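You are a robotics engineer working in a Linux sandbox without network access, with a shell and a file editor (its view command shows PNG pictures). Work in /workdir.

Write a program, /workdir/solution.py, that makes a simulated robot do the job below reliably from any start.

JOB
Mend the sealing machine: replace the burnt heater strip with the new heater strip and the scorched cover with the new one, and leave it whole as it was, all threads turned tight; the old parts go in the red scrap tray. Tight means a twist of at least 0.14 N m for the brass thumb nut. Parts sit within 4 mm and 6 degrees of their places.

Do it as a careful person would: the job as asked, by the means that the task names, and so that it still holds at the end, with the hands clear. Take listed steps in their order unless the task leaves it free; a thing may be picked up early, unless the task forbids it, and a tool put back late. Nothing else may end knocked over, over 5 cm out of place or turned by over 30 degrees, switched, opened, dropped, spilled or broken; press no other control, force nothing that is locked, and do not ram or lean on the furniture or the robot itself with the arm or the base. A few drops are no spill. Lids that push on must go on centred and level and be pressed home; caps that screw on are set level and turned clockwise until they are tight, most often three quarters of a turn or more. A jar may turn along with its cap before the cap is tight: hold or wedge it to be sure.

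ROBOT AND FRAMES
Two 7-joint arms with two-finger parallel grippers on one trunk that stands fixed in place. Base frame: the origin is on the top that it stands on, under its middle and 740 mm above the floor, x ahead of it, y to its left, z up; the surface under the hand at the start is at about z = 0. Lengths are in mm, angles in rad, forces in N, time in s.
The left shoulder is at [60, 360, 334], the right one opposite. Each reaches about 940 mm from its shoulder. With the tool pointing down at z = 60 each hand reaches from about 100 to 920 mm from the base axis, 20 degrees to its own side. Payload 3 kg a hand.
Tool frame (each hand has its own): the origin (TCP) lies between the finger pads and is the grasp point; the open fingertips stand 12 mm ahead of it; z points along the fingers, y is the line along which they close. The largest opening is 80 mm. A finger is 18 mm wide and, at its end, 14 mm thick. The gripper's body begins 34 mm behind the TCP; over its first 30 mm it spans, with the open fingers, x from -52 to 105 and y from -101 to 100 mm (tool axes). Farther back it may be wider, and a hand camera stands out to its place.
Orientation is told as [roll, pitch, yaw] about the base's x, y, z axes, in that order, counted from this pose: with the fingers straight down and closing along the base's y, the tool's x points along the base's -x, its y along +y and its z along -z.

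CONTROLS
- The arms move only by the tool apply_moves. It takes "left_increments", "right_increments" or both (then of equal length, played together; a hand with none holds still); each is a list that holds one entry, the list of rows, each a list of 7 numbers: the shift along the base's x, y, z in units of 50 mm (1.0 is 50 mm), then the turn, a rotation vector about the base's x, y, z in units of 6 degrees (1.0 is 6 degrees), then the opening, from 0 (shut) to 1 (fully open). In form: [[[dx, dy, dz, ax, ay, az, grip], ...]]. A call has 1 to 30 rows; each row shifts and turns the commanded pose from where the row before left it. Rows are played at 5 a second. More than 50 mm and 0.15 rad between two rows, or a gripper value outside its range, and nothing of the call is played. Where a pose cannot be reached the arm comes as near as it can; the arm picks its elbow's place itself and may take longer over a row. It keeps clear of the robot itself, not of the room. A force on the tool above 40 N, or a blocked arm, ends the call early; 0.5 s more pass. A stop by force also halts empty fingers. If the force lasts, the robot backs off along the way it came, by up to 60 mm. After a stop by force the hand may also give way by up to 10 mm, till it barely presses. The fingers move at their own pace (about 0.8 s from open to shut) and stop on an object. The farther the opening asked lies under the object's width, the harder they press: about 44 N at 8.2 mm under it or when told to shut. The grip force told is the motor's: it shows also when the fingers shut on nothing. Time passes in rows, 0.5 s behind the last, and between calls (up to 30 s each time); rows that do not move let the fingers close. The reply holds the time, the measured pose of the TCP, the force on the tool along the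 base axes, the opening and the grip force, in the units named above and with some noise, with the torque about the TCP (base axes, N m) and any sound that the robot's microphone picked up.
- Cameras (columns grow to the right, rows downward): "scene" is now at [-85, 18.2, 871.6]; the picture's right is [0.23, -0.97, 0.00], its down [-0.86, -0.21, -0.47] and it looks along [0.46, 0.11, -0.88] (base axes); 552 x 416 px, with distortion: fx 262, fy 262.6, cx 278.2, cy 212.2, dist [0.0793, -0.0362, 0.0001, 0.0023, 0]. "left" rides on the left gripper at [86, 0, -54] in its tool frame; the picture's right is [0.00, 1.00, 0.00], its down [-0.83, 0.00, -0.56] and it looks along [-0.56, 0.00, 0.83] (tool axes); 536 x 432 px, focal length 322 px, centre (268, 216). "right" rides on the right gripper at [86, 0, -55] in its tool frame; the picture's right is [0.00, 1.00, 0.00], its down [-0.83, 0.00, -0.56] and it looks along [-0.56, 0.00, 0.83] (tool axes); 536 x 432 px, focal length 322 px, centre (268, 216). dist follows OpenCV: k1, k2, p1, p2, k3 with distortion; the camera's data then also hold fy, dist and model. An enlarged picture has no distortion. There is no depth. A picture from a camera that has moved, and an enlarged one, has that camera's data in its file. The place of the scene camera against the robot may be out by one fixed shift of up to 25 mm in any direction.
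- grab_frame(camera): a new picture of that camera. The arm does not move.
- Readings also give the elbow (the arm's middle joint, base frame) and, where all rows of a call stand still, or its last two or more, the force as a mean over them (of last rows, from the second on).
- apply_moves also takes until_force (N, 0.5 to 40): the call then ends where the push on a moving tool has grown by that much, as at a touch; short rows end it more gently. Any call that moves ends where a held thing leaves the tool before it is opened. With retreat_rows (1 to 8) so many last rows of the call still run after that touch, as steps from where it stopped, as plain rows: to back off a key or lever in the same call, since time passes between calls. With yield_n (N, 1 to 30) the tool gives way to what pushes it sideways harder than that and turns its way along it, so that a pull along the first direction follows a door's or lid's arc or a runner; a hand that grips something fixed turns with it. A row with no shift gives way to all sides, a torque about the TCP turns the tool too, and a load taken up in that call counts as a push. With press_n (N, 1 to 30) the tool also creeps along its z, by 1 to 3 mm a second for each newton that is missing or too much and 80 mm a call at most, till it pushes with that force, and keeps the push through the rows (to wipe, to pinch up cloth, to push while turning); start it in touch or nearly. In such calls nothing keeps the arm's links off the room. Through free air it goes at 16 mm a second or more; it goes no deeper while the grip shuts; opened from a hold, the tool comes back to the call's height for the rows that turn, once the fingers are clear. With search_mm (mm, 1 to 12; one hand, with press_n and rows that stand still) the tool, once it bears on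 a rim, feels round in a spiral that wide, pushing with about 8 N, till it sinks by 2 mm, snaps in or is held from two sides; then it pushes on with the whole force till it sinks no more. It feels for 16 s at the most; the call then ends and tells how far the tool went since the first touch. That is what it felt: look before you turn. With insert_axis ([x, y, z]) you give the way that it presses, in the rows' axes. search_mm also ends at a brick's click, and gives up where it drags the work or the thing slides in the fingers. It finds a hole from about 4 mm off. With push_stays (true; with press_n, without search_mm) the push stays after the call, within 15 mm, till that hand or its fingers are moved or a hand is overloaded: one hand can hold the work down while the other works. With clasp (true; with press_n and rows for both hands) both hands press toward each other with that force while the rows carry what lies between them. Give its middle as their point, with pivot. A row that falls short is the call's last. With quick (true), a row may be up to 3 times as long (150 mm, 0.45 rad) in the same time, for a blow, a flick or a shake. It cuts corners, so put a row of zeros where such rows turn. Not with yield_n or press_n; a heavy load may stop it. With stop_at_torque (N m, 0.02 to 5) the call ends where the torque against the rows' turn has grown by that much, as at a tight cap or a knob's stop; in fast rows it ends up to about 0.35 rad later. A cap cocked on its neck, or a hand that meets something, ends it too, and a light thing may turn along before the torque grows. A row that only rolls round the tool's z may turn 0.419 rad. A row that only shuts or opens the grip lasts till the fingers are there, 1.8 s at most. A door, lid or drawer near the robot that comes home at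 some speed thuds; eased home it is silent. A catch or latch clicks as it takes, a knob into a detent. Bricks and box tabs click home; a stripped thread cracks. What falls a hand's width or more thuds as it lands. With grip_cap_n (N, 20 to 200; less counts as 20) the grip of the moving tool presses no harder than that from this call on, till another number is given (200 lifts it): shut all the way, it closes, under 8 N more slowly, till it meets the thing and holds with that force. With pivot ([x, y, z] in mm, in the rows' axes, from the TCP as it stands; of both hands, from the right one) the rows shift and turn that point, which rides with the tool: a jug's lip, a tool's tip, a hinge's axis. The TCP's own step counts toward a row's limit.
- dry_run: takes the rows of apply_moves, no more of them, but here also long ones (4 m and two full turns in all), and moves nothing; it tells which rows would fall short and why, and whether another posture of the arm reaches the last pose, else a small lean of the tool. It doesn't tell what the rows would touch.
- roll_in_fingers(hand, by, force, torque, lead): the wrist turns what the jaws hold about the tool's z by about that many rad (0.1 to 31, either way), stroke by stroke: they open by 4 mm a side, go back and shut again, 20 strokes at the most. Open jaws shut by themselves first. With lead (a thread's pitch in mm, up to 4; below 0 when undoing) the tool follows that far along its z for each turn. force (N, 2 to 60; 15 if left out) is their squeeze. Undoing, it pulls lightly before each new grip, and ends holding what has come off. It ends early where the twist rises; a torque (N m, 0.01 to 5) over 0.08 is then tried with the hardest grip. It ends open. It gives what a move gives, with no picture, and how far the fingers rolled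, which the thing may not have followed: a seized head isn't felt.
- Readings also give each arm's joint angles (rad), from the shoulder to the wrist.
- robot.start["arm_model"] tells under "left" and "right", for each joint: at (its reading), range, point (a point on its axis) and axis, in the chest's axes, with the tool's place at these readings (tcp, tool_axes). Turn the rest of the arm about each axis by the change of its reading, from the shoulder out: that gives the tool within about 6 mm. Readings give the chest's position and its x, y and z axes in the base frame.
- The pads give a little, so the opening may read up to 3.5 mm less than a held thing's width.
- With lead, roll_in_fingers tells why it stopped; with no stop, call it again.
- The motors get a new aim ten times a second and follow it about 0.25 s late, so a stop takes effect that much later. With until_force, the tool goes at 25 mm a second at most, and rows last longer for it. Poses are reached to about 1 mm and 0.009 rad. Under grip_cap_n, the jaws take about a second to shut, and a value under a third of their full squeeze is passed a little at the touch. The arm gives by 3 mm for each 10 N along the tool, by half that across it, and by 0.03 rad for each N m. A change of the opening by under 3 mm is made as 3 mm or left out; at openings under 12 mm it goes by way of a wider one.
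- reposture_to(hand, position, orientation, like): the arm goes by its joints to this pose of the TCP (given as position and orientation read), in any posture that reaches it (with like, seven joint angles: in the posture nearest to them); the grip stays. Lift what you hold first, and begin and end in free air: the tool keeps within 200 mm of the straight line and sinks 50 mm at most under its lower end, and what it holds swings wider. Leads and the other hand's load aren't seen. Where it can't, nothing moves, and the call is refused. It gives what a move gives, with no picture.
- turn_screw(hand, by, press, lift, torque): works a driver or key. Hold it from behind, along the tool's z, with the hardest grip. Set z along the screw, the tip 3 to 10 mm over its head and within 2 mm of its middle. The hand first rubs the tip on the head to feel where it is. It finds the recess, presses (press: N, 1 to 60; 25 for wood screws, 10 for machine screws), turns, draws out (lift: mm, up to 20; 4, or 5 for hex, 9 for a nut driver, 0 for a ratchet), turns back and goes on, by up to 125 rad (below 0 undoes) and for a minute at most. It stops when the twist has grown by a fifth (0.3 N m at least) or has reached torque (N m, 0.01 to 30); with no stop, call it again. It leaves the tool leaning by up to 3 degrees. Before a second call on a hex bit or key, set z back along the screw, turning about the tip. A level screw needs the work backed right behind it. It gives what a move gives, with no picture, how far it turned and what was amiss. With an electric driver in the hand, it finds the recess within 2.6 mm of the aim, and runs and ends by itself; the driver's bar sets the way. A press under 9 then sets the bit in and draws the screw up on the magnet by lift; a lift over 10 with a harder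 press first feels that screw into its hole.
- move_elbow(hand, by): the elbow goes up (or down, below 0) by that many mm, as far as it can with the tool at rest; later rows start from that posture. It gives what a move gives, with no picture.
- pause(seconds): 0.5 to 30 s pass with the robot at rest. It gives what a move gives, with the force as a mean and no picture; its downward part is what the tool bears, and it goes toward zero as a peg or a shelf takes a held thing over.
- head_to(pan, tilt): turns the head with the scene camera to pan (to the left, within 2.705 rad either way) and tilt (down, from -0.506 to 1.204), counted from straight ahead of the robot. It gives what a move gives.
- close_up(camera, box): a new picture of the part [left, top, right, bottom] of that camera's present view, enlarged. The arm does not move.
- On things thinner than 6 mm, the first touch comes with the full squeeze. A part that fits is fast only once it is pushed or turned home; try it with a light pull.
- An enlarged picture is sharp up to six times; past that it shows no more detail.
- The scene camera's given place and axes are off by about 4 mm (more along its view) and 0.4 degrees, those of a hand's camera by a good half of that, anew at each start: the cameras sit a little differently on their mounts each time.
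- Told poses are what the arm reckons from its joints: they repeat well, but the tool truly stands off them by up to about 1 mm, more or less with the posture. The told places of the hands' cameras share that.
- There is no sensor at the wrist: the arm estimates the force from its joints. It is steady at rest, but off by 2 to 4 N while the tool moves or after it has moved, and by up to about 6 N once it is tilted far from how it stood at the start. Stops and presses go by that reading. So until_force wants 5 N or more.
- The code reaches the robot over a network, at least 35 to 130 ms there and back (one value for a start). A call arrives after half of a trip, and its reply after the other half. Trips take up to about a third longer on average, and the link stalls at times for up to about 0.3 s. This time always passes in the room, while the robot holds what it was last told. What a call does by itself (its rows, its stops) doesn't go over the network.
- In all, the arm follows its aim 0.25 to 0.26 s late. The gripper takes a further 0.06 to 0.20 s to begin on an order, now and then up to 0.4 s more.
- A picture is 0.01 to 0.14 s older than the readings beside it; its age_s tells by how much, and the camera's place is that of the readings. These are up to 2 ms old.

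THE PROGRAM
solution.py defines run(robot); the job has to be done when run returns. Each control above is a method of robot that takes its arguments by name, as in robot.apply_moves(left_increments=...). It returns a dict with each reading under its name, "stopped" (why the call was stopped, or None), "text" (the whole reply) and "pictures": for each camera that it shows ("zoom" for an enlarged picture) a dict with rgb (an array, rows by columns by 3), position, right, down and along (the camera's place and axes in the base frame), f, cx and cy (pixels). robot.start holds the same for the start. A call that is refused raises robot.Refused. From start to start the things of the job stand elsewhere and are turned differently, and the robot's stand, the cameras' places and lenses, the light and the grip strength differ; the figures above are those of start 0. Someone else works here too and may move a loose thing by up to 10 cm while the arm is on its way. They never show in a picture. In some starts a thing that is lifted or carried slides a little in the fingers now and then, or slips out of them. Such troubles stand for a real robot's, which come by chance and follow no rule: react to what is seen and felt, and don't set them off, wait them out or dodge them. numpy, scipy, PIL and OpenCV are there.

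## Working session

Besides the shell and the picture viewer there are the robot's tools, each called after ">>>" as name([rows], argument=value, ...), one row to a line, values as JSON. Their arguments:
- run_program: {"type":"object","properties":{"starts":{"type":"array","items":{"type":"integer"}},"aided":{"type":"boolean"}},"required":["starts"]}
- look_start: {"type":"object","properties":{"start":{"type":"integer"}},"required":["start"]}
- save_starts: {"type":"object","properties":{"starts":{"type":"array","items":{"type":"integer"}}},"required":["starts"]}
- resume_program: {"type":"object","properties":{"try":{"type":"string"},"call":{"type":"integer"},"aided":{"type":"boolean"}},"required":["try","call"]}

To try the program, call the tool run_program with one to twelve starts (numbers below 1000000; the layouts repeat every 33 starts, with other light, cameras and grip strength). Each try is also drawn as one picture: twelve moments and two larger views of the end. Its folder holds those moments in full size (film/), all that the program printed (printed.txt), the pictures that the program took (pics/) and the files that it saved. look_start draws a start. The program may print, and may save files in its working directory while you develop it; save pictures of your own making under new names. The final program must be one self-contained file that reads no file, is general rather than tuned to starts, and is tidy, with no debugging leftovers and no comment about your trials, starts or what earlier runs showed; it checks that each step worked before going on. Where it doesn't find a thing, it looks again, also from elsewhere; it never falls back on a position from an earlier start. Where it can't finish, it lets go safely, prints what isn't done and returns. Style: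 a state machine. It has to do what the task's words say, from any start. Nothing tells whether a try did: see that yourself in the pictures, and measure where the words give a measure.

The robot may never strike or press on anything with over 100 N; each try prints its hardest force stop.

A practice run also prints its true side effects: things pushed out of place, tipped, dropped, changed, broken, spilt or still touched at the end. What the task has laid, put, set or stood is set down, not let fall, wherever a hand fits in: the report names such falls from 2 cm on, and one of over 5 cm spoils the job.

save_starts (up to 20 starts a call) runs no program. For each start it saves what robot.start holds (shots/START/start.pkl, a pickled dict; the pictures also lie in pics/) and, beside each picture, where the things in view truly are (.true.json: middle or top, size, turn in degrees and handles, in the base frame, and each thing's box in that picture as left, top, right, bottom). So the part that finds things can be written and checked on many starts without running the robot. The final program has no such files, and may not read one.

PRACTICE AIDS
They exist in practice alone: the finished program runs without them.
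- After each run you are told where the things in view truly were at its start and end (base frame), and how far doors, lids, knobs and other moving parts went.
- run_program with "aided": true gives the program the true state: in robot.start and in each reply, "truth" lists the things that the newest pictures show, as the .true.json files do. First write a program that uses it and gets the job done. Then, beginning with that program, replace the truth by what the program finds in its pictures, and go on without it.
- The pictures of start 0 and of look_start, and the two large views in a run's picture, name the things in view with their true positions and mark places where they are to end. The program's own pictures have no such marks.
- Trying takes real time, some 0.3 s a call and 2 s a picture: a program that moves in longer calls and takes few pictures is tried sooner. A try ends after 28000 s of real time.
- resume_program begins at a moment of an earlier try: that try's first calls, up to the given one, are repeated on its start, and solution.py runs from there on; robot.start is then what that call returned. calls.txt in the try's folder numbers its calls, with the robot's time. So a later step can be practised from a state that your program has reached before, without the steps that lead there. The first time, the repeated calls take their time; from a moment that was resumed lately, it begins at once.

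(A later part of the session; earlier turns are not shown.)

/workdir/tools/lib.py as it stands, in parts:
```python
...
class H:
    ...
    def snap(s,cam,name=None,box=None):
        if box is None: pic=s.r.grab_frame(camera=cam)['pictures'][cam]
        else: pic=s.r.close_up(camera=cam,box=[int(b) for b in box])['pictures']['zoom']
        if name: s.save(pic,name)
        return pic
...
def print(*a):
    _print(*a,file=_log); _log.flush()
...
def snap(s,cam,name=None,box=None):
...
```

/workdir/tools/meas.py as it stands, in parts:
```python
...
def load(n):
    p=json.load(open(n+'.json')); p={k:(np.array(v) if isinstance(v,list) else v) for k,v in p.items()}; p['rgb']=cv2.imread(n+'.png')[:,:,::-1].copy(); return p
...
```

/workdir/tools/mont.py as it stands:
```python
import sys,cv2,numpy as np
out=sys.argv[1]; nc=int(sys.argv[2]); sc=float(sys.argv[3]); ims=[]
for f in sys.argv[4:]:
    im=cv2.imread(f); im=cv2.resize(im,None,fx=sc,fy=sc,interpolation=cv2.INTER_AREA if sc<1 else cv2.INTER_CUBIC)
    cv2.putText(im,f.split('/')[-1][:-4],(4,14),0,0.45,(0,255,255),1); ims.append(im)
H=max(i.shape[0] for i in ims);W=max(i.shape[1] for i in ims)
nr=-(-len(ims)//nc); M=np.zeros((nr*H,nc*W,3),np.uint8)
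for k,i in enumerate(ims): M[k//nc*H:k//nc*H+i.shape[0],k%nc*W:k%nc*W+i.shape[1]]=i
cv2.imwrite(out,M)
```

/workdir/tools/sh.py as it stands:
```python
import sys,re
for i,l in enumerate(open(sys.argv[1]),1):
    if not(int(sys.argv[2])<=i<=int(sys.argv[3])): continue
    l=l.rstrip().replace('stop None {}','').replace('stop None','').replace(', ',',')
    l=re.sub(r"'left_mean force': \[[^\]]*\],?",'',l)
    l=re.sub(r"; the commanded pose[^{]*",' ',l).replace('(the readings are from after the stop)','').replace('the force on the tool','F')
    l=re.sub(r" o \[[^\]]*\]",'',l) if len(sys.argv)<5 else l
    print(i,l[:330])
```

>>> resume_program(try="017_start0", call=530, aided=true)

```text
start 0: the program ran to its end; ended at 895 s after 66 calls; force stops 0; side effects: none; picture: runs/020_start0/film.png
truly, at the start (base frame, mm): bar sealer middle [286.0, 144.0, 44.0], turned -87.0 degrees; new heater strip middle [255.0, 448.0, 21.0], turned -3.0 degrees; new cover middle [258.0, 510.0, 15.0], turned -3.0 degrees; clip frame middle [261.0, 142.0, 66.0], turned -87.0 degrees; brass thumb nut middle [253.0, 270.0, 74.0], turned -87.0 degrees; brass thumb nut middle [268.0, 14.0, 74.0], turned -87.0 degrees; burnt heater strip middle [261.0, 142.0, 65.0], turned -87.0 degrees; scorched cover middle [261.0, 142.0, 61.0], turned -87.0 degrees; red scrap tray top [281.0, -158.0, 6.0], turned -92.0 degrees; sealer leaflet middle [543.0, 155.0, 133.0], turned -87.0 degrees; bar sealer arm middle [382.0, 149.0, 122.0], turned to 135.0 degrees (shut 0.0, open 135.0); spares tray middle [256.0, 484.0, 9.0], turned -93.0 degrees
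truly, at the end (base frame, mm): bar sealer middle [285.0, 143.0, 44.0], turned -87.0 degrees; new heater strip middle [260.0, 142.0, 64.0], turned -87.0 degrees; new cover middle [261.0, 142.0, 61.0], turned -86.0 degrees; clip frame middle [260.0, 142.0, 66.0], turned -87.0 degrees; brass thumb nut middle [252.0, 269.0, 74.0], turned 142.0 degrees; brass thumb nut middle [268.0, 14.0, 74.0], turned 150.0 degrees; burnt heater strip middle [280.0, -183.0, 9.0], turned 178.0 degrees; scorched cover middle [281.0, -129.0, 15.0], turned 178.0 degrees; red scrap tray top [281.0, -158.0, 6.0], turned -92.0 degrees; bar sealer arm middle [382.0, 149.0, 122.0], turned to 135.0 degrees (shut 0.0, open 135.0); red scrap tray middle [281.0, -158.0, 12.0], turned -92.0 degrees; sealer leaflet middle [543.0, 155.0, 133.0], turned -87.0 degrees; spares tray middle [256.0, 484.0, 9.0], turned -93.0 degrees
truly, parts that move: bar sealer arm turns from 0 (shut) to 135 (open) degrees: 135 at the start, 135 to 135 on the way, 135 at the end
```

```bash
cd /workdir; R=runs/020_start0; python tools/sh.py $R/log.txt 1 90|cut -c1-170; python tools/mont.py pics/m.png 4 0.75 $R/g0.png $R/g1.png $R/g1b.png $R/g2.png $R/g3.png $R/g3z.png $R/g4.png $R/g4z.png
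```

```text
1  right t 837.8 p [465.6,-369.7,99.9] F [-1.3,0.6,0.5] T [-0.03,-0.09,0.2] w 63.7 gf 0.1 
2  right t 838.9 p [465.7,-369.3,44.9] F [-1.4,0.6,-0.2] T [0.07,-0.17,0.17] w 63.7 gf 0.1 
3   truth clip frame [544.0,-386.0,12.0] -180.0 0 [0.0,24.0]
4  right t 840.2 p [557.6,-389.0,100.1] F [-0.5,-0.8,0.2] T [0.03,0.08,0.11] w 63.7 gf 0.1 
5  right t 841.2 p [557.8,-388.6,44.0] F [-2.2,0.3,0.8] T [0.02,-0.16,0.3] w 63.7 gf 0.0 
6   truth clip frame [558.0,-389.0,12.0] -180.0 0 [0.0,24.0]
7  right t 844.7 p [557.7,-388.7,16.7] F [-0.4,0.1,-1.4] T [0.02,-0.11,0.24] w 63.7 gf 0.0 
8   truth clip frame [558.0,-389.0,12.0] -180.0 0 [0.0,24.0]
9  right t 845.5 p [557.7,-388.9,16.8] F [-0.4,-0.1,-1.4] T [0.04,-0.1,0.24] w 63.7 gf 0.1  {'right_mean force': [-0.38,0.06,-1.51]}
10  right t 846.2 p [557.8,-389.2,13.2] F [0.7,-0.5,-0.8] T [0.13,0.08,0.31] w 63.7 gf 0.1 
11  right t 847.9 p [557.9,-389.1,13.2] F [0.2,-0.4,0.5] T [0.11,0.26,0.35] w 45.4 gf 43.2  {'right_mean force': [0.66,-0.48,-0.57]}
12  right t 849.1 p [557.5,-388.4,109.1] F [-2.5,0.0,-2.3] T [0.06,-0.24,0.05] w 45.4 gf 44.0 
13  right t 852.4 p [259.9,-119.6,110.0] F [-0.9,1.5,-1.2] T [-0.08,-0.18,0.13] w 45.4 gf 43.6 
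14  right t 854.4 p [259.8,142.0,110.0] F [-1.0,-0.1,-1.3] T [0.03,-0.16,0.27] w 45.4 gf 43.7 
15  right t 855.1 p [260.7,142.1,95.8] F [-0.9,-1.4,-1.5] T [0.18,-0.09,0.33] w 45.4 gf 43.6 
16  right t 855.9 p [260.1,142.2,91.8] F [-0.4,-2.3,-0.8] T [0.26,-0.02,0.33] w 45.4 gf 44.1 
17   truth clip frame [260.0,142.0,91.0] -87.0 0 [78.0,103.0]
18  right t 864.7 p [260.3,142.0,68.5] F [-1.1,-1.7,-0.1] T [0.22,-0.03,0.19] w 45.4 gf 44.1 stop stopped in row 8 (right hand): F changed by as much as was asked {}
19   truth clip frame [260.0,142.0,67.0] -87.0 0 [55.0,80.0]
20  right t 865.9 p [260.2,142.1,68.4] F [-0.9,-2.5,2.2] T [0.27,0.02,0.21] w 45.4 gf 43.7 
21  right t 867.1 p [260.2,142.1,68.4] F [-0.8,-2.1,2.1] T [0.24,0.01,0.21] w 45.4 gf 43.3  {'right_mean force': [-0.93,-2.11,2.06]}
22   truth clip frame [260.0,142.0,67.0] -87.0 0 [55.0,79.0]
23  right t 868.3 p [260.2,142.2,68.3] F [-1.5,-4.3,7.5] T [0.18,-0.01,0.21] w 45.4 gf 43.6 
24  right t 869.5 p [260.2,142.2,68.3] F [-1.5,-4.3,7.6] T [0.2,0.01,0.2] w 45.4 gf 43.5  {'right_mean force': [-1.42,-4.21,7.55]}
25   truth clip frame [260.0,142.0,67.0] -87.0 0 [55.0,79.0]
26  right t 870.7 p [260.2,142.2,68.3] F [-1.5,-5.3,10.3] T [0.19,0.05,0.21] w 45.4 gf 43.5 
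27  right t 871.8 p [260.2,142.3,68.3] F [-1.6,-5.2,10.2] T [0.18,0.04,0.2] w 45.4 gf 43.9  {'right_mean force': [-1.67,-5.31,10.35]}
28   truth clip frame [260.0,142.0,67.0] -87.0 0 [55.0,79.0]
29  right t 873.0 p [260.2,142.3,68.3] F [-1.9,-6.4,13.1] T [0.17,0.04,0.21] w 45.4 gf 43.6 
30  right t 874.2 p [260.2,142.3,68.3] F [-1.8,-6.3,13.0] T [0.17,0.04,0.21] w 45.4 gf 44.0  {'right_mean force': [-1.89,-6.35,13.04]}
31   truth clip frame [260.0,142.0,67.0] -87.0 0 [55.0,79.0]
32  right t 875.4 p [260.2,142.4,68.2] F [-2.5,-8.3,18.4] T [0.11,0.02,0.19] w 45.4 gf 43.8 
33  right t 876.5 p [260.2,142.4,68.2] F [-2.4,-8.2,18.5] T [0.11,0.03,0.22] w 45.4 gf 43.7  {'right_mean force': [-2.45,-8.26,18.41]}
34   truth clip frame [260.0,142.0,67.0] -87.0 0 [55.0,79.0]
35  right t 877.8 p [260.2,142.4,68.1] F [-2.8,-6.8,20.5] T [0.09,-0.01,0.2] w 45.4 gf 43.6 
36  right t 878.9 p [260.2,142.4,68.1] F [-2.8,-6.6,20.4] T [0.08,-0.02,0.21] w 45.4 gf 43.2  {'right_mean force': [-2.82,-6.52,20.33]}
37   truth clip frame [260.0,142.0,67.0] -87.0 0 [55.0,79.0]
38  right t 880.1 p [259.7,142.3,66.0] F [-5.2,-8.3,20.5] T [0.11,-0.18,0.34] w 45.4 gf 43.5  {'heard': 'snap'}
39  right t 881.3 p [259.7,142.3,65.9] F [-5.0,-8.3,20.3] T [0.12,-0.16,0.34] w 45.4 gf 44.0  {'right_mean force': [-5.07,-8.44,20.48]}
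40   truth clip frame [260.0,142.0,66.0] -87.0 0 [54.0,78.0]
41  right t 882.5 p [259.8,142.5,65.1] F [-4.0,-8.6,21.3] T [0.05,-0.14,0.34] w 45.4 gf 43.8 
42  right t 883.7 p [259.8,142.5,65.1] F [-4.1,-8.5,21.3] T [0.04,-0.15,0.35] w 45.4 gf 43.8  {'right_mean force': [-4.12,-8.51,21.28]}
43   truth clip frame [260.0,142.0,66.0] -87.0 0 [54.0,78.0]
44  right t 884.5 p [259.8,142.5,65.1] F [-2.3,-0.2,-0.5] T [-0.03,-0.42,0.44] w 45.4 gf 43.4 
45  right t 886.5 p [259.8,142.5,65.1] F [-1.0,-0.2,-6.0] T [0.32,-0.13,0.46] w 45.4 gf 43.8 
46  right t 887.6 p [259.8,142.5,65.1] F [-2.0,0.9,-8.0] T [0.14,-0.3,0.53] w 45.4 gf 43.7  {'right_mean force': [-1.67,0.16,-7.13]}
47  right t 889.8 p [259.8,142.5,65.1] F [-1.8,-1.2,-0.9] T [0.13,-0.18,0.28] w 64.4 gf 0.1  {'right_mean force': [-1.76,-1.15,-0.87]}
48  right t 890.8 p [260.0,142.6,146.4] F [-1.2,1.1,-0.9] T [-0.08,-0.16,0.08] w 64.4 gf 0.1 
49   truth clip frame [260.0,142.0,66.0] -87.0 0 [54.0,78.0]
50   truth bar sealer [285.0,143.0,44.0] -87.0 0 [0.0,88.0]
51   truth new cover [261.0,142.0,61.0] -86.0 0 [52.0,70.0]
52  right t 892.2 p [265.1,62.5,146.2] F [-1.3,0.1,-0.9] T [0.03,-0.04,0.29] w 64.4 gf 0.1 
53  right t 894.7 p [288.8,31.5,145.9] F [0.5,-0.9,-0.5] T [0.16,-0.01,0.32] w 64.4 gf 0.0 
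```

View /workdir/pics/m.png

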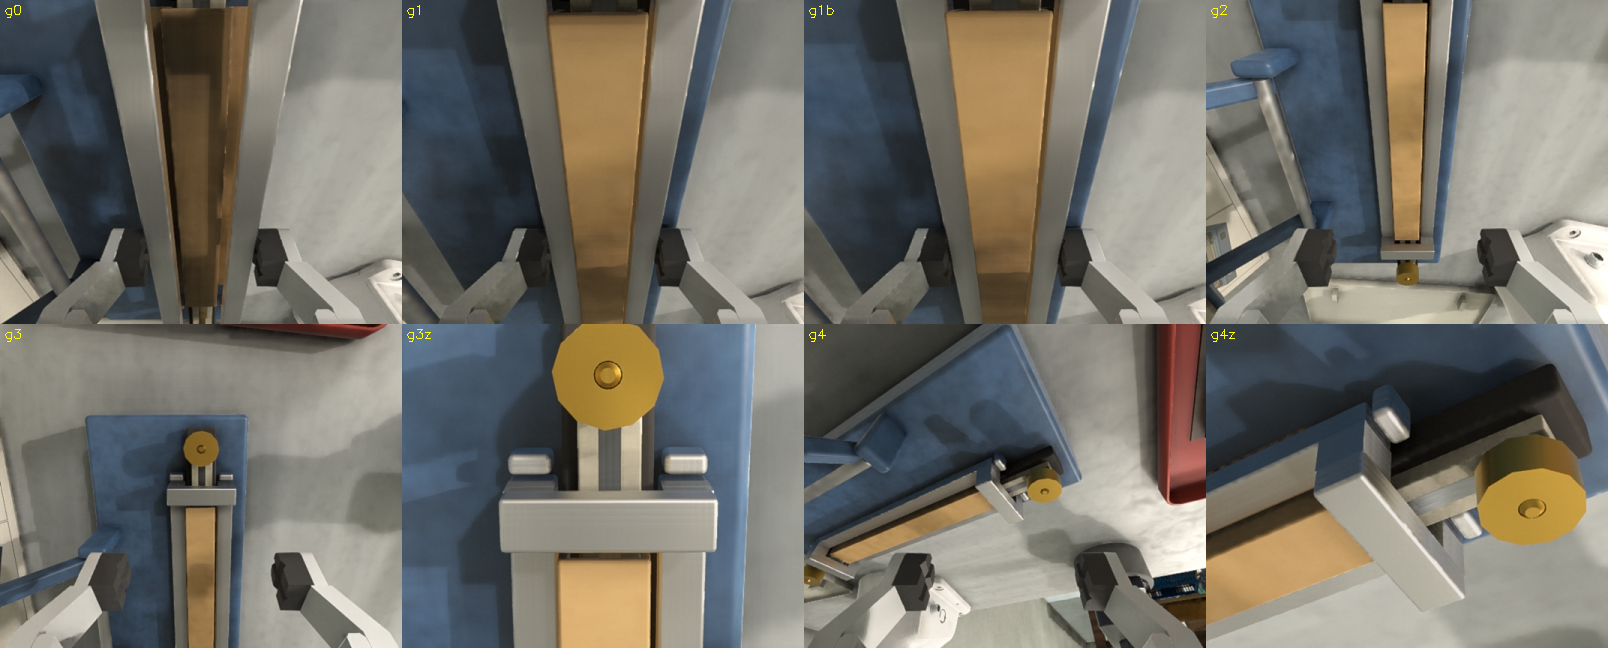

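```bash
cd /workdir
python - <<'E'
import pickle,numpy as np,cv2,glob,json
ims=[]
for s in range(33):
    d=pickle.load(open(f'shots/{s}/start.pkl','rb'))
    P=d['pictures']
    if s<2: print({k:[q for q in v] for k,v in P.items()})
    ex={k:(round(P[k]['f'],1),P[k]['rgb'].shape[:2],'dist' in P[k]) for k in('left','right')}
    T=[]
    for f in glob.glob(f'shots/{s}/pics/*.true.json'):
        q=json.load(open(f)); T+= q if isinstance(q,list) else q.get('things',[])
    tr=[t for t in T if t['name']=='red scrap tray']; lf=[t for t in T if t['name']=='sealer leaflet']; se=[t for t in T if t['name']=='bar sealer']
    c=(tr[0].get('top') or tr[0]['centre']) if tr else [0,0]
    print(s,set(ex.values()),'tray',c[:2],tr[0]['yaw'] if tr else '',round(np.hypot(c[0]-60,c[1]+360)),'leaf',lf[0]['centre'][:2] if lf else '',lf[0]['yaw'] if lf else '','seal',se[0]['centre'][:2] if se else '',se[0]['yaw'] if se else '',np.round(d['arm_model']['left']['point'][0]),np.round(d['chest position']))
    ims.append(cv2.resize(P['left']['rgb'][:,:,::-1],(228,184),interpolation=cv2.INTER_AREA))
ims+= [ims[0]*0]*2
cv2.imwrite('pics/m.png',np.vstack([np.hstack(ims[i*7:i*7+7]) for i in range(5)]))
E
```

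```text
{'scene': ['position', 'right', 'down', 'along', 'f', 'cx', 'cy', 'fy', 'dist', 'model', 'age_s', 'rgb'], 'right': ['position', 'right', 'down', 'along', 'f', 'cx', 'cy', 'age_s', 'rgb'], 'left': ['position', 'right', 'down', 'along', 'f', 'cx', 'cy', 'age_s', 'rgb']}
0 {(321.5, (432, 536), False)} tray [281.0, -158.0] -92.0 299 leaf [543.0, 155.0] -87.0 seal [286.0, 144.0] -87.0 [ 60. 360.   0.] [ -0.   0. 334.]
{'scene': ['position', 'right', 'down', 'along', 'f', 'cx', 'cy', 'fy', 'dist', 'model', 'age_s', 'rgb'], 'right': ['position', 'right', 'down', 'along', 'f', 'cx', 'cy', 'age_s', 'rgb'], 'left': ['position', 'right', 'down', 'along', 'f', 'cx', 'cy', 'age_s', 'rgb']}
1 {(321.5, (432, 536), False)} tray [294.0, -122.0] -90.0 334 leaf [572.0, 156.0] -90.0 seal [286.0, 125.0] -90.0 [ 60. 360.   0.] [ -0.   0. 334.]
2 {(321.5, (432, 536), False)} tray [255.0, -157.0] -100.0 281 leaf [560.0, 158.0] -90.0 seal [289.0, 152.0] -85.0 [ 60. 360.   0.] [ -0.  -0. 334.]
3 {(321.5, (432, 536), False)} tray [372.0, -163.0] -95.0 369 leaf [519.0, 156.0] -90.0 seal [236.0, 151.0] -87.0 [ 60. 360.   0.] [ -0.   0. 334.]
4 {(321.5, (432, 536), False)} tray [264.0, -164.0] -85.0 283 leaf [544.0, 161.0] -90.0 seal [274.0, 157.0] -90.0 [ 60. 360.   0.] [ -0.  -0. 334.]
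5 {(321.5, (432, 536), False)} tray [225.0, -146.0] -92.0 270 leaf [500.0, 152.0] -90.0 seal [228.0, 122.0] -93.0 [ 60. 360.   0.] [  0.  -0. 334.]
6 {(321.5, (432, 536), False)} tray [283.0, -155.0] -80.0 303 leaf [582.0, 176.0] -90.0 seal [285.0, 133.0] -94.0 [ 60. 360.   0.] [ -0.  -0. 334.]
7 {(321.5, (432, 536), False)} tray [246.0, -129.0] -82.0 297 leaf [552.0, 154.0] -89.0 seal [272.0, 152.0] -91.0 [ 60. 360.   0.] [  0.   0. 334.]
8 {(321.5, (432, 536), False)} tray [253.0, -160.0] -101.0 278 leaf [578.0, 159.0] -89.0 seal [284.0, 113.0] -94.0 [ 60. 360.   0.] [ -0.   0. 334.]
9 {(321.5, (432, 536), False)} tray [239.0, -97.0] -86.0 318 leaf [571.0, 151.0] -91.0 seal [270.0, 158.0] -90.0 [ 60. 360.   0.] [  0.  -0. 334.]
10 {(321.5, (432, 536), False)} tray [266.0, -155.0] -90.0 291 leaf [520.0, 155.0] -93.0 seal [270.0, 158.0] -90.0 [ 60. 360.   0.] [  0.  -0. 334.]
11 {(321.5, (432, 536), False)} tray [294.0, -156.0] -85.0 310 leaf [538.0, 159.0] -91.0 seal [287.0, 121.0] -90.0 [ 60. 360.   0.] [  0.  -0. 334.]
12 {(321.5, (432, 536), False)} tray [273.0, -139.0] -77.0 307 leaf [558.0, 150.0] -89.0 seal [270.0, 158.0] -90.0 [ 60. 360.   0.] [  0.   0. 334.]
13 {(321.5, (432, 536), False)} tray [239.0, -157.0] -99.0 271 leaf [526.0, 155.0] -92.0 seal [290.0, 135.0] -94.0 [ 60. 360.   0.] [  0.   0. 334.]
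14 {(321.5, (432, 536), False)} tray [248.0, -145.0] -102.0 286 leaf [547.0, 156.0] -93.0 seal [274.0, 140.0] -91.0 [ 60. 360.   0.] [  0.   0. 334.]
15 {(321.5, (432, 536), False)} tray [254.0, -141.0] -94.0 293 leaf [543.0, 157.0] -87.0 seal [280.0, 153.0] -92.0 [ 60. 360.   0.] [  0.  -0. 334.]
16 {(321.5, (432, 536), False)} tray [257.0, -137.0] -105.0 298 leaf [545.0, 156.0] -90.0 seal [273.0, 151.0] -90.0 [ 60. 360.   0.] [  0.  -0. 334.]
17 {(321.5, (432, 536), False)} tray [216.0, -147.0] -76.0 264 leaf [576.0, 157.0] -89.0 seal [283.0, 143.0] -91.0 [ 60. 360.   0.] [ -0.   0. 334.]
18 {(321.5, (432, 536), False)} tray [247.0, -181.0] -82.0 259 leaf [562.0, 105.0] -86.0 seal [282.0, 97.0] -88.0 [ 60. 360.   0.] [ -0.  -0. 334.]
19 {(321.5, (432, 536), False)} tray [284.0, -161.0] -92.0 300 leaf [560.0, 158.0] -90.0 seal [270.0, 158.0] -90.0 [ 60. 360.   0.] [ -0.   0. 334.]
20 {(321.5, (432, 536), False)} tray [326.0, -162.0] -88.0 332 leaf [521.0, 154.0] -94.0 seal [273.0, 109.0] -90.0 [ 60. 360.   0.] [ -0.  -0. 334.]
21 {(321.5, (432, 536), False)} tray [240.0, -163.0] -74.0 267 leaf [539.0, 160.0] -88.0 seal [279.0, 145.0] -91.0 [ 60. 360.   0.] [ -0.  -0. 334.]
22 {(321.5, (432, 536), False)} tray [256.0, -141.0] -108.0 294 leaf [560.0, 158.0] -90.0 seal [287.0, 156.0] -91.0 [ 60. 360.   0.] [  0.   0. 334.]
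23 {(321.5, (432, 536), False)} tray [315.0, -217.0] -87.0 292 leaf [557.0, 110.0] -89.0 seal [284.0, 67.0] -90.0 [ 60. 360.   0.] [ -0.  -0. 334.]
24 {(321.5, (432, 536), False)} tray [289.0, -214.0] -90.0 272 leaf [455.0, 102.0] -92.0 seal [225.0, 91.0] -90.0 [ 60. 360.   0.] [ -0.  -0. 334.]
25 {(321.5, (432, 536), False)} tray [255.0, -164.0] -94.0 276 leaf [526.0, 156.0] -94.0 seal [289.0, 113.0] -93.0 [ 60. 360.   0.] [ -0.  -0. 334.]
26 {(321.5, (432, 536), False)} tray [238.0, -159.0] -90.0 268 leaf [560.0, 158.0] -90.0 seal [286.0, 122.0] -91.0 [ 60. 360.   0.] [ -0.  -0. 334.]
27 {(321.5, (432, 536), False)} tray [297.0, -166.0] -93.0 306 leaf [560.0, 158.0] -90.0 seal [283.0, 139.0] -92.0 [ 60. 360.   0.] [ -0.  -0. 334.]
28 {(321.5, (432, 536), False)} tray [373.0, -160.0] -93.0 371 leaf [535.0, 157.0] -86.0 seal [284.0, 156.0] -92.0 [ 60. 360.   0.] [  0.   0. 334.]
29 {(321.5, (432, 536), False)} tray [230.0, -130.0] -78.0 286 leaf [560.0, 158.0] -90.0 seal [270.0, 158.0] -90.0 [ 60. 360.   0.] [  0.   0. 334.]
30 {(321.5, (432, 536), False)} tray [203.0, -136.0] -95.0 266 leaf [487.0, 155.0] -92.0 seal [229.0, 156.0] -89.0 [ 60. 360.   0.] [ -0.  -0. 334.]
31 {(321.5, (432, 536), False)} tray [320.0, -263.0] -84.0 278 leaf [560.0, 58.0] -90.0 seal [289.0, 54.0] -87.0 [ 60. 360.   0.] [ -0.   0. 334.]
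32 {(321.5, (432, 536), False)} tray [299.0, -262.0] -85.0 258 leaf [529.0, 58.0] -89.0 seal [220.0, 58.0] -90.0 [ 60. 360.   0.] [ -0.   0. 334.]
```

View /workdir/pics/m.png

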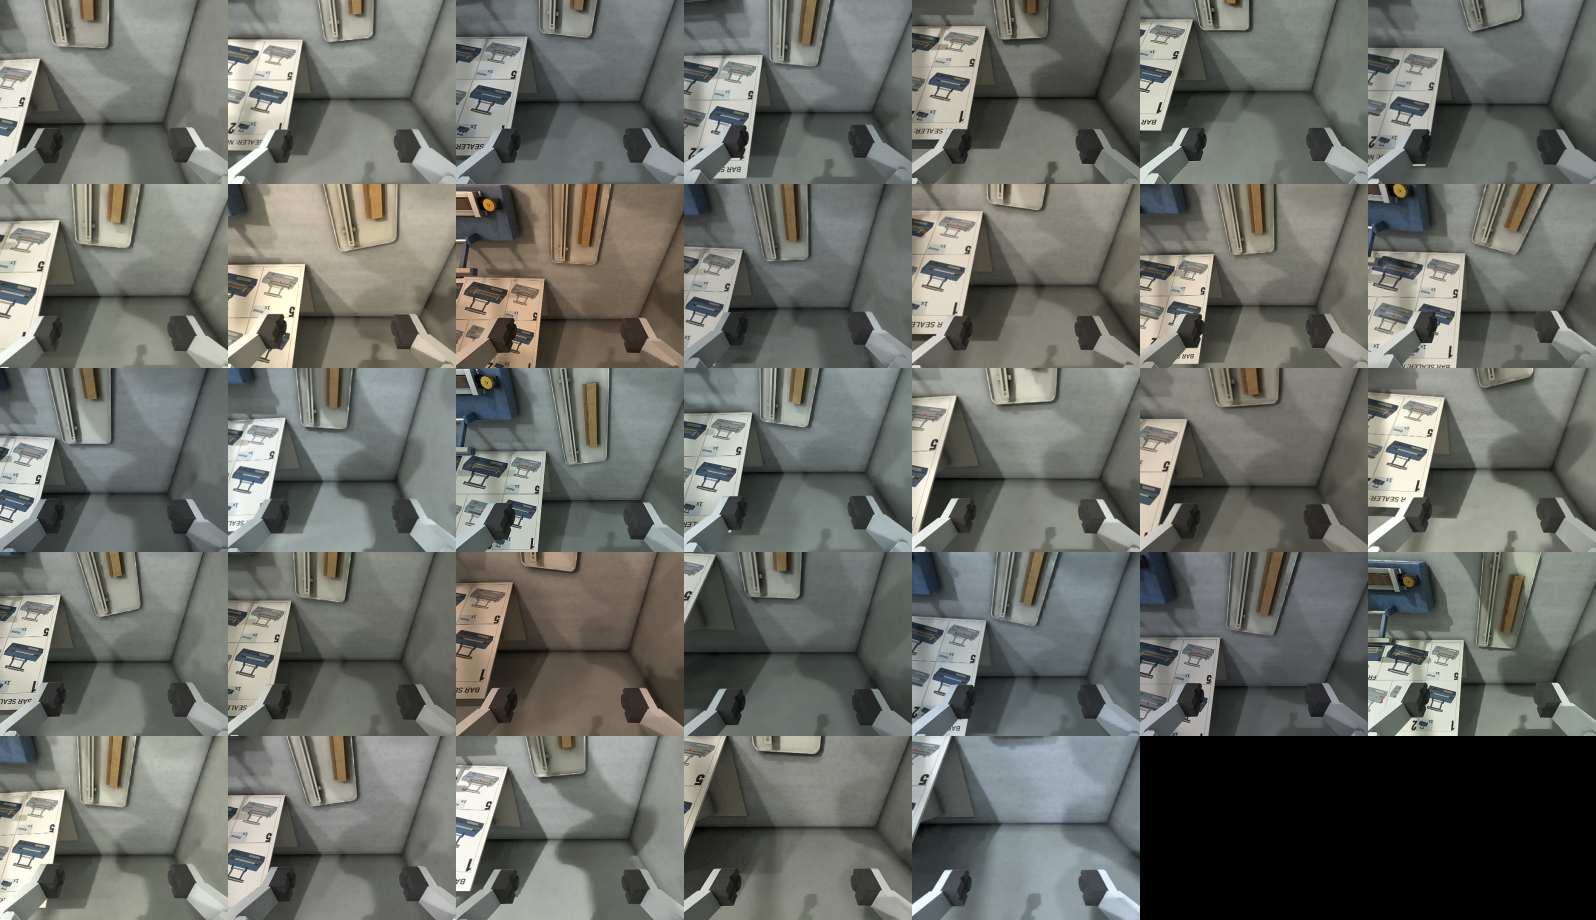

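```bash
cd /workdir; R=runs/015_start; python tools/mont.py pics/m.png 3 1 ${R}0/R_fing80_60.png ${R}0/R_fing80_276.png ${R}0/R_fing20_150.png ${R}24/L_fing80_60.png ${R}14/R_fing80_276.png ${R}3/L_fing20_150.png; cat ${R}0/R_fing80_60.json; echo; cat ${R}0/R_fing20_150.json
```

```text
{"position": [166.0, 40.6, 437.3], "right": [0.0018, 1.0, -0.0006], "down": [0.9694, -0.0016, 0.2455], "along": [0.2455, -0.001, -0.9694], "f": 861.6, "cx": 557.4, "cy": -23.9, "age_s": 0.027, "tcp": [228.6, 40.0, 356.6], "rpy": [-0.002, 0.349, -0.002], "width": 79.9}
{"position": [166.0, 40.6, 437.3], "right": [0.0018, 1.0, -0.0005], "down": [0.9693, -0.0016, 0.2455], "along": [0.2455, -0.001, -0.9693], "f": 730.2, "cx": 268.0, "cy": -58.6, "age_s": 0.045, "tcp": [228.6, 40.0, 356.6], "rpy": [-0.002, 0.349, -0.002], "width": 19.4}
```

View /workdir/pics/m.png

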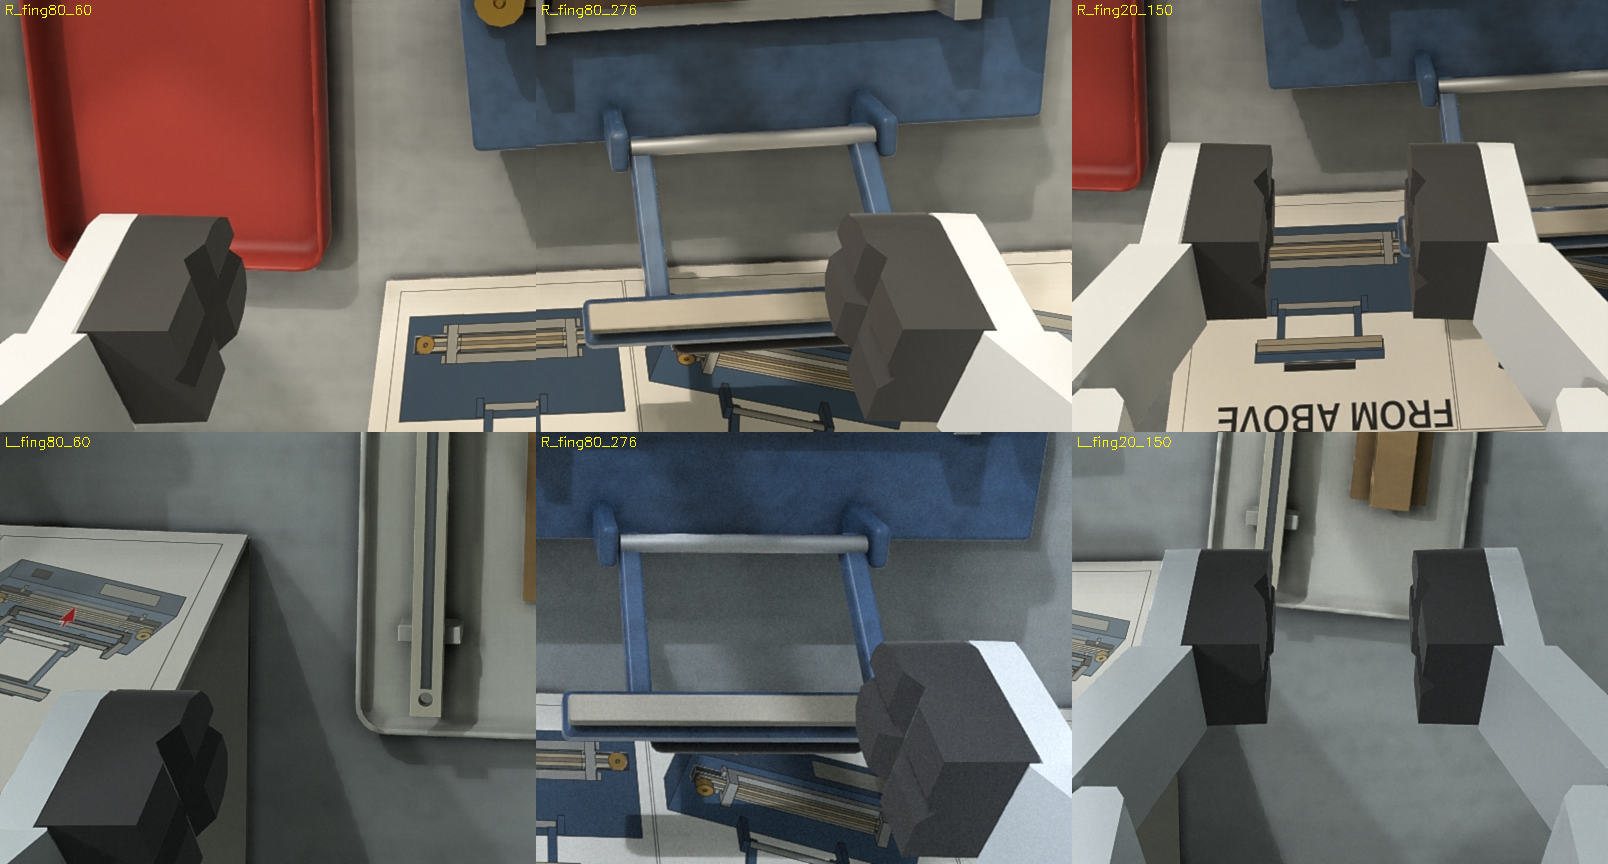

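```bash
cd /workdir; python - <<'E'
import pickle,numpy as np,json
from scipy.spatial.transform import Rotation as Rot
R0=np.diag([-1.,1,-1]); np.set_printoptions(suppress=True,precision=2,linewidth=200)
for s in list(range(0,33,3))+[14]:
    d=pickle.load(open(f'shots/{s}/start.pkl','rb')); o=[]
    for h in('left','right'):
        R=Rot.from_euler('xyz',d[h+'_orientation']).as_matrix()@R0; p=d['pictures'][h]
        o+=[R.T@(np.array(p['position'])-d[h+'_position']),np.round(R.T@p['along'],3),p['cx'],p['cy']]
    print(s,*o)
for n in('24/L_fing80_60','3/L_fing20_150','14/R_fing80_276'): print(open('runs/015_start'+n+'.json').read())
E
```

```text
0 [ 86.3    0.12 -55.5 ] [-0.56 -0.    0.83] 268.0 216.0 [ 86.4   0.2 -54.5] [-0.56  0.    0.83] 268.0 216.0
3 [ 85.9   0.6 -55.3] [-0.56 -0.    0.83] 268.0 216.0 [ 85.3    0.63 -54.5 ] [-0.56  0.    0.83] 268.0 216.0
6 [ 85.7  -0.4 -55.5] [-0.56  0.    0.83] 268.0 216.0 [ 87.1  -0.9 -53.7] [-0.56  0.    0.83] 268.0 216.0
9 [ 85.8    0.47 -55.5 ] [-0.56  0.    0.83] 268.0 216.0 [ 85.3   0.8 -54.5] [-0.56  0.    0.83] 268.0 216.0
12 [ 85.5   0.2 -55.5] [-0.56 -0.    0.83] 268.0 216.0 [ 84.9   -0.57 -54.5 ] [-0.56 -0.    0.83] 268.0 216.0
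15 [ 85.1    0.23 -55.5 ] [-0.56  0.    0.83] 268.0 216.0 [ 84.6  -0.5 -54.4] [-0.56  0.    0.83] 268.0 216.0
18 [ 85.51   0.51 -55.33] [-0.56 -0.    0.83] 268.0 216.0 [ 84.99  -0.04 -54.77] [-0.56 -0.    0.83] 268.0 216.0
21 [ 85.5   0.6 -55.5] [-0.56 -0.    0.83] 268.0 216.0 [ 86.6    0.89 -53.9 ] [-0.56 -0.    0.83] 268.0 216.0
24 [ 85.11  -0.23 -55.53] [-0.56 -0.    0.83] 268.0 216.0 [ 85.3  -0.8 -54.5] [-0.56  0.    0.83] 268.0 216.0
27 [ 85.6    0.98 -55.7 ] [-0.56 -0.    0.83] 268.0 216.0 [ 85.09   0.67 -54.57] [-0.56 -0.    0.83] 268.0 216.0
30 [ 85.19  -0.37 -55.67] [-0.56  0.    0.83] 268.0 216.0 [ 85.4   -1.07 -54.6 ] [-0.56  0.    0.83] 268.0 216.0
14 [ 85.8   -0.07 -55.  ] [-0.56 -0.    0.83] 268.0 216.0 [ 86.     0.43 -54.5 ] [-0.56  0.    0.83] 268.0 216.0
{"position": [283.0, 459.5, 400.7], "right": [-0.0035, 1.0, -0.002], "down": [0.9972, 0.0035, 0.0745], "along": [0.0745, -0.0018, -0.9972], "f": 861.6, "cx": 557.4, "cy": -23.9, "age_s": 0.106, "tcp": [329.1, 459.6, 309.4], "rpy": [-0.003, 0.522, 0.002], "width": 80.1}
{"position": [282.1, 461.1, 400.3], "right": [0.0021, 1.0, 0.0016], "down": [0.9973, -0.0021, 0.073], "along": [0.073, 0.0015, -0.9973], "f": 730.2, "cx": 268.0, "cy": -58.6, "age_s": 0.028, "tcp": [329.0, 460.7, 309.3], "rpy": [0.002, 0.524, 0.0], "width": 20.1}
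{"position": [166.7, 40.2, 437.9], "right": [0.0022, 1.0, 0.0043], "down": [0.9689, -0.0032, 0.2474], "along": [0.2474, 0.0035, -0.9689], "f": 861.6, "cx": -21.4, "cy": -23.9, "age_s": 0.048, "tcp": [228.8, 39.8, 357.4], "rpy": [0.005, 0.348, -0.002], "width": 80.0}
```

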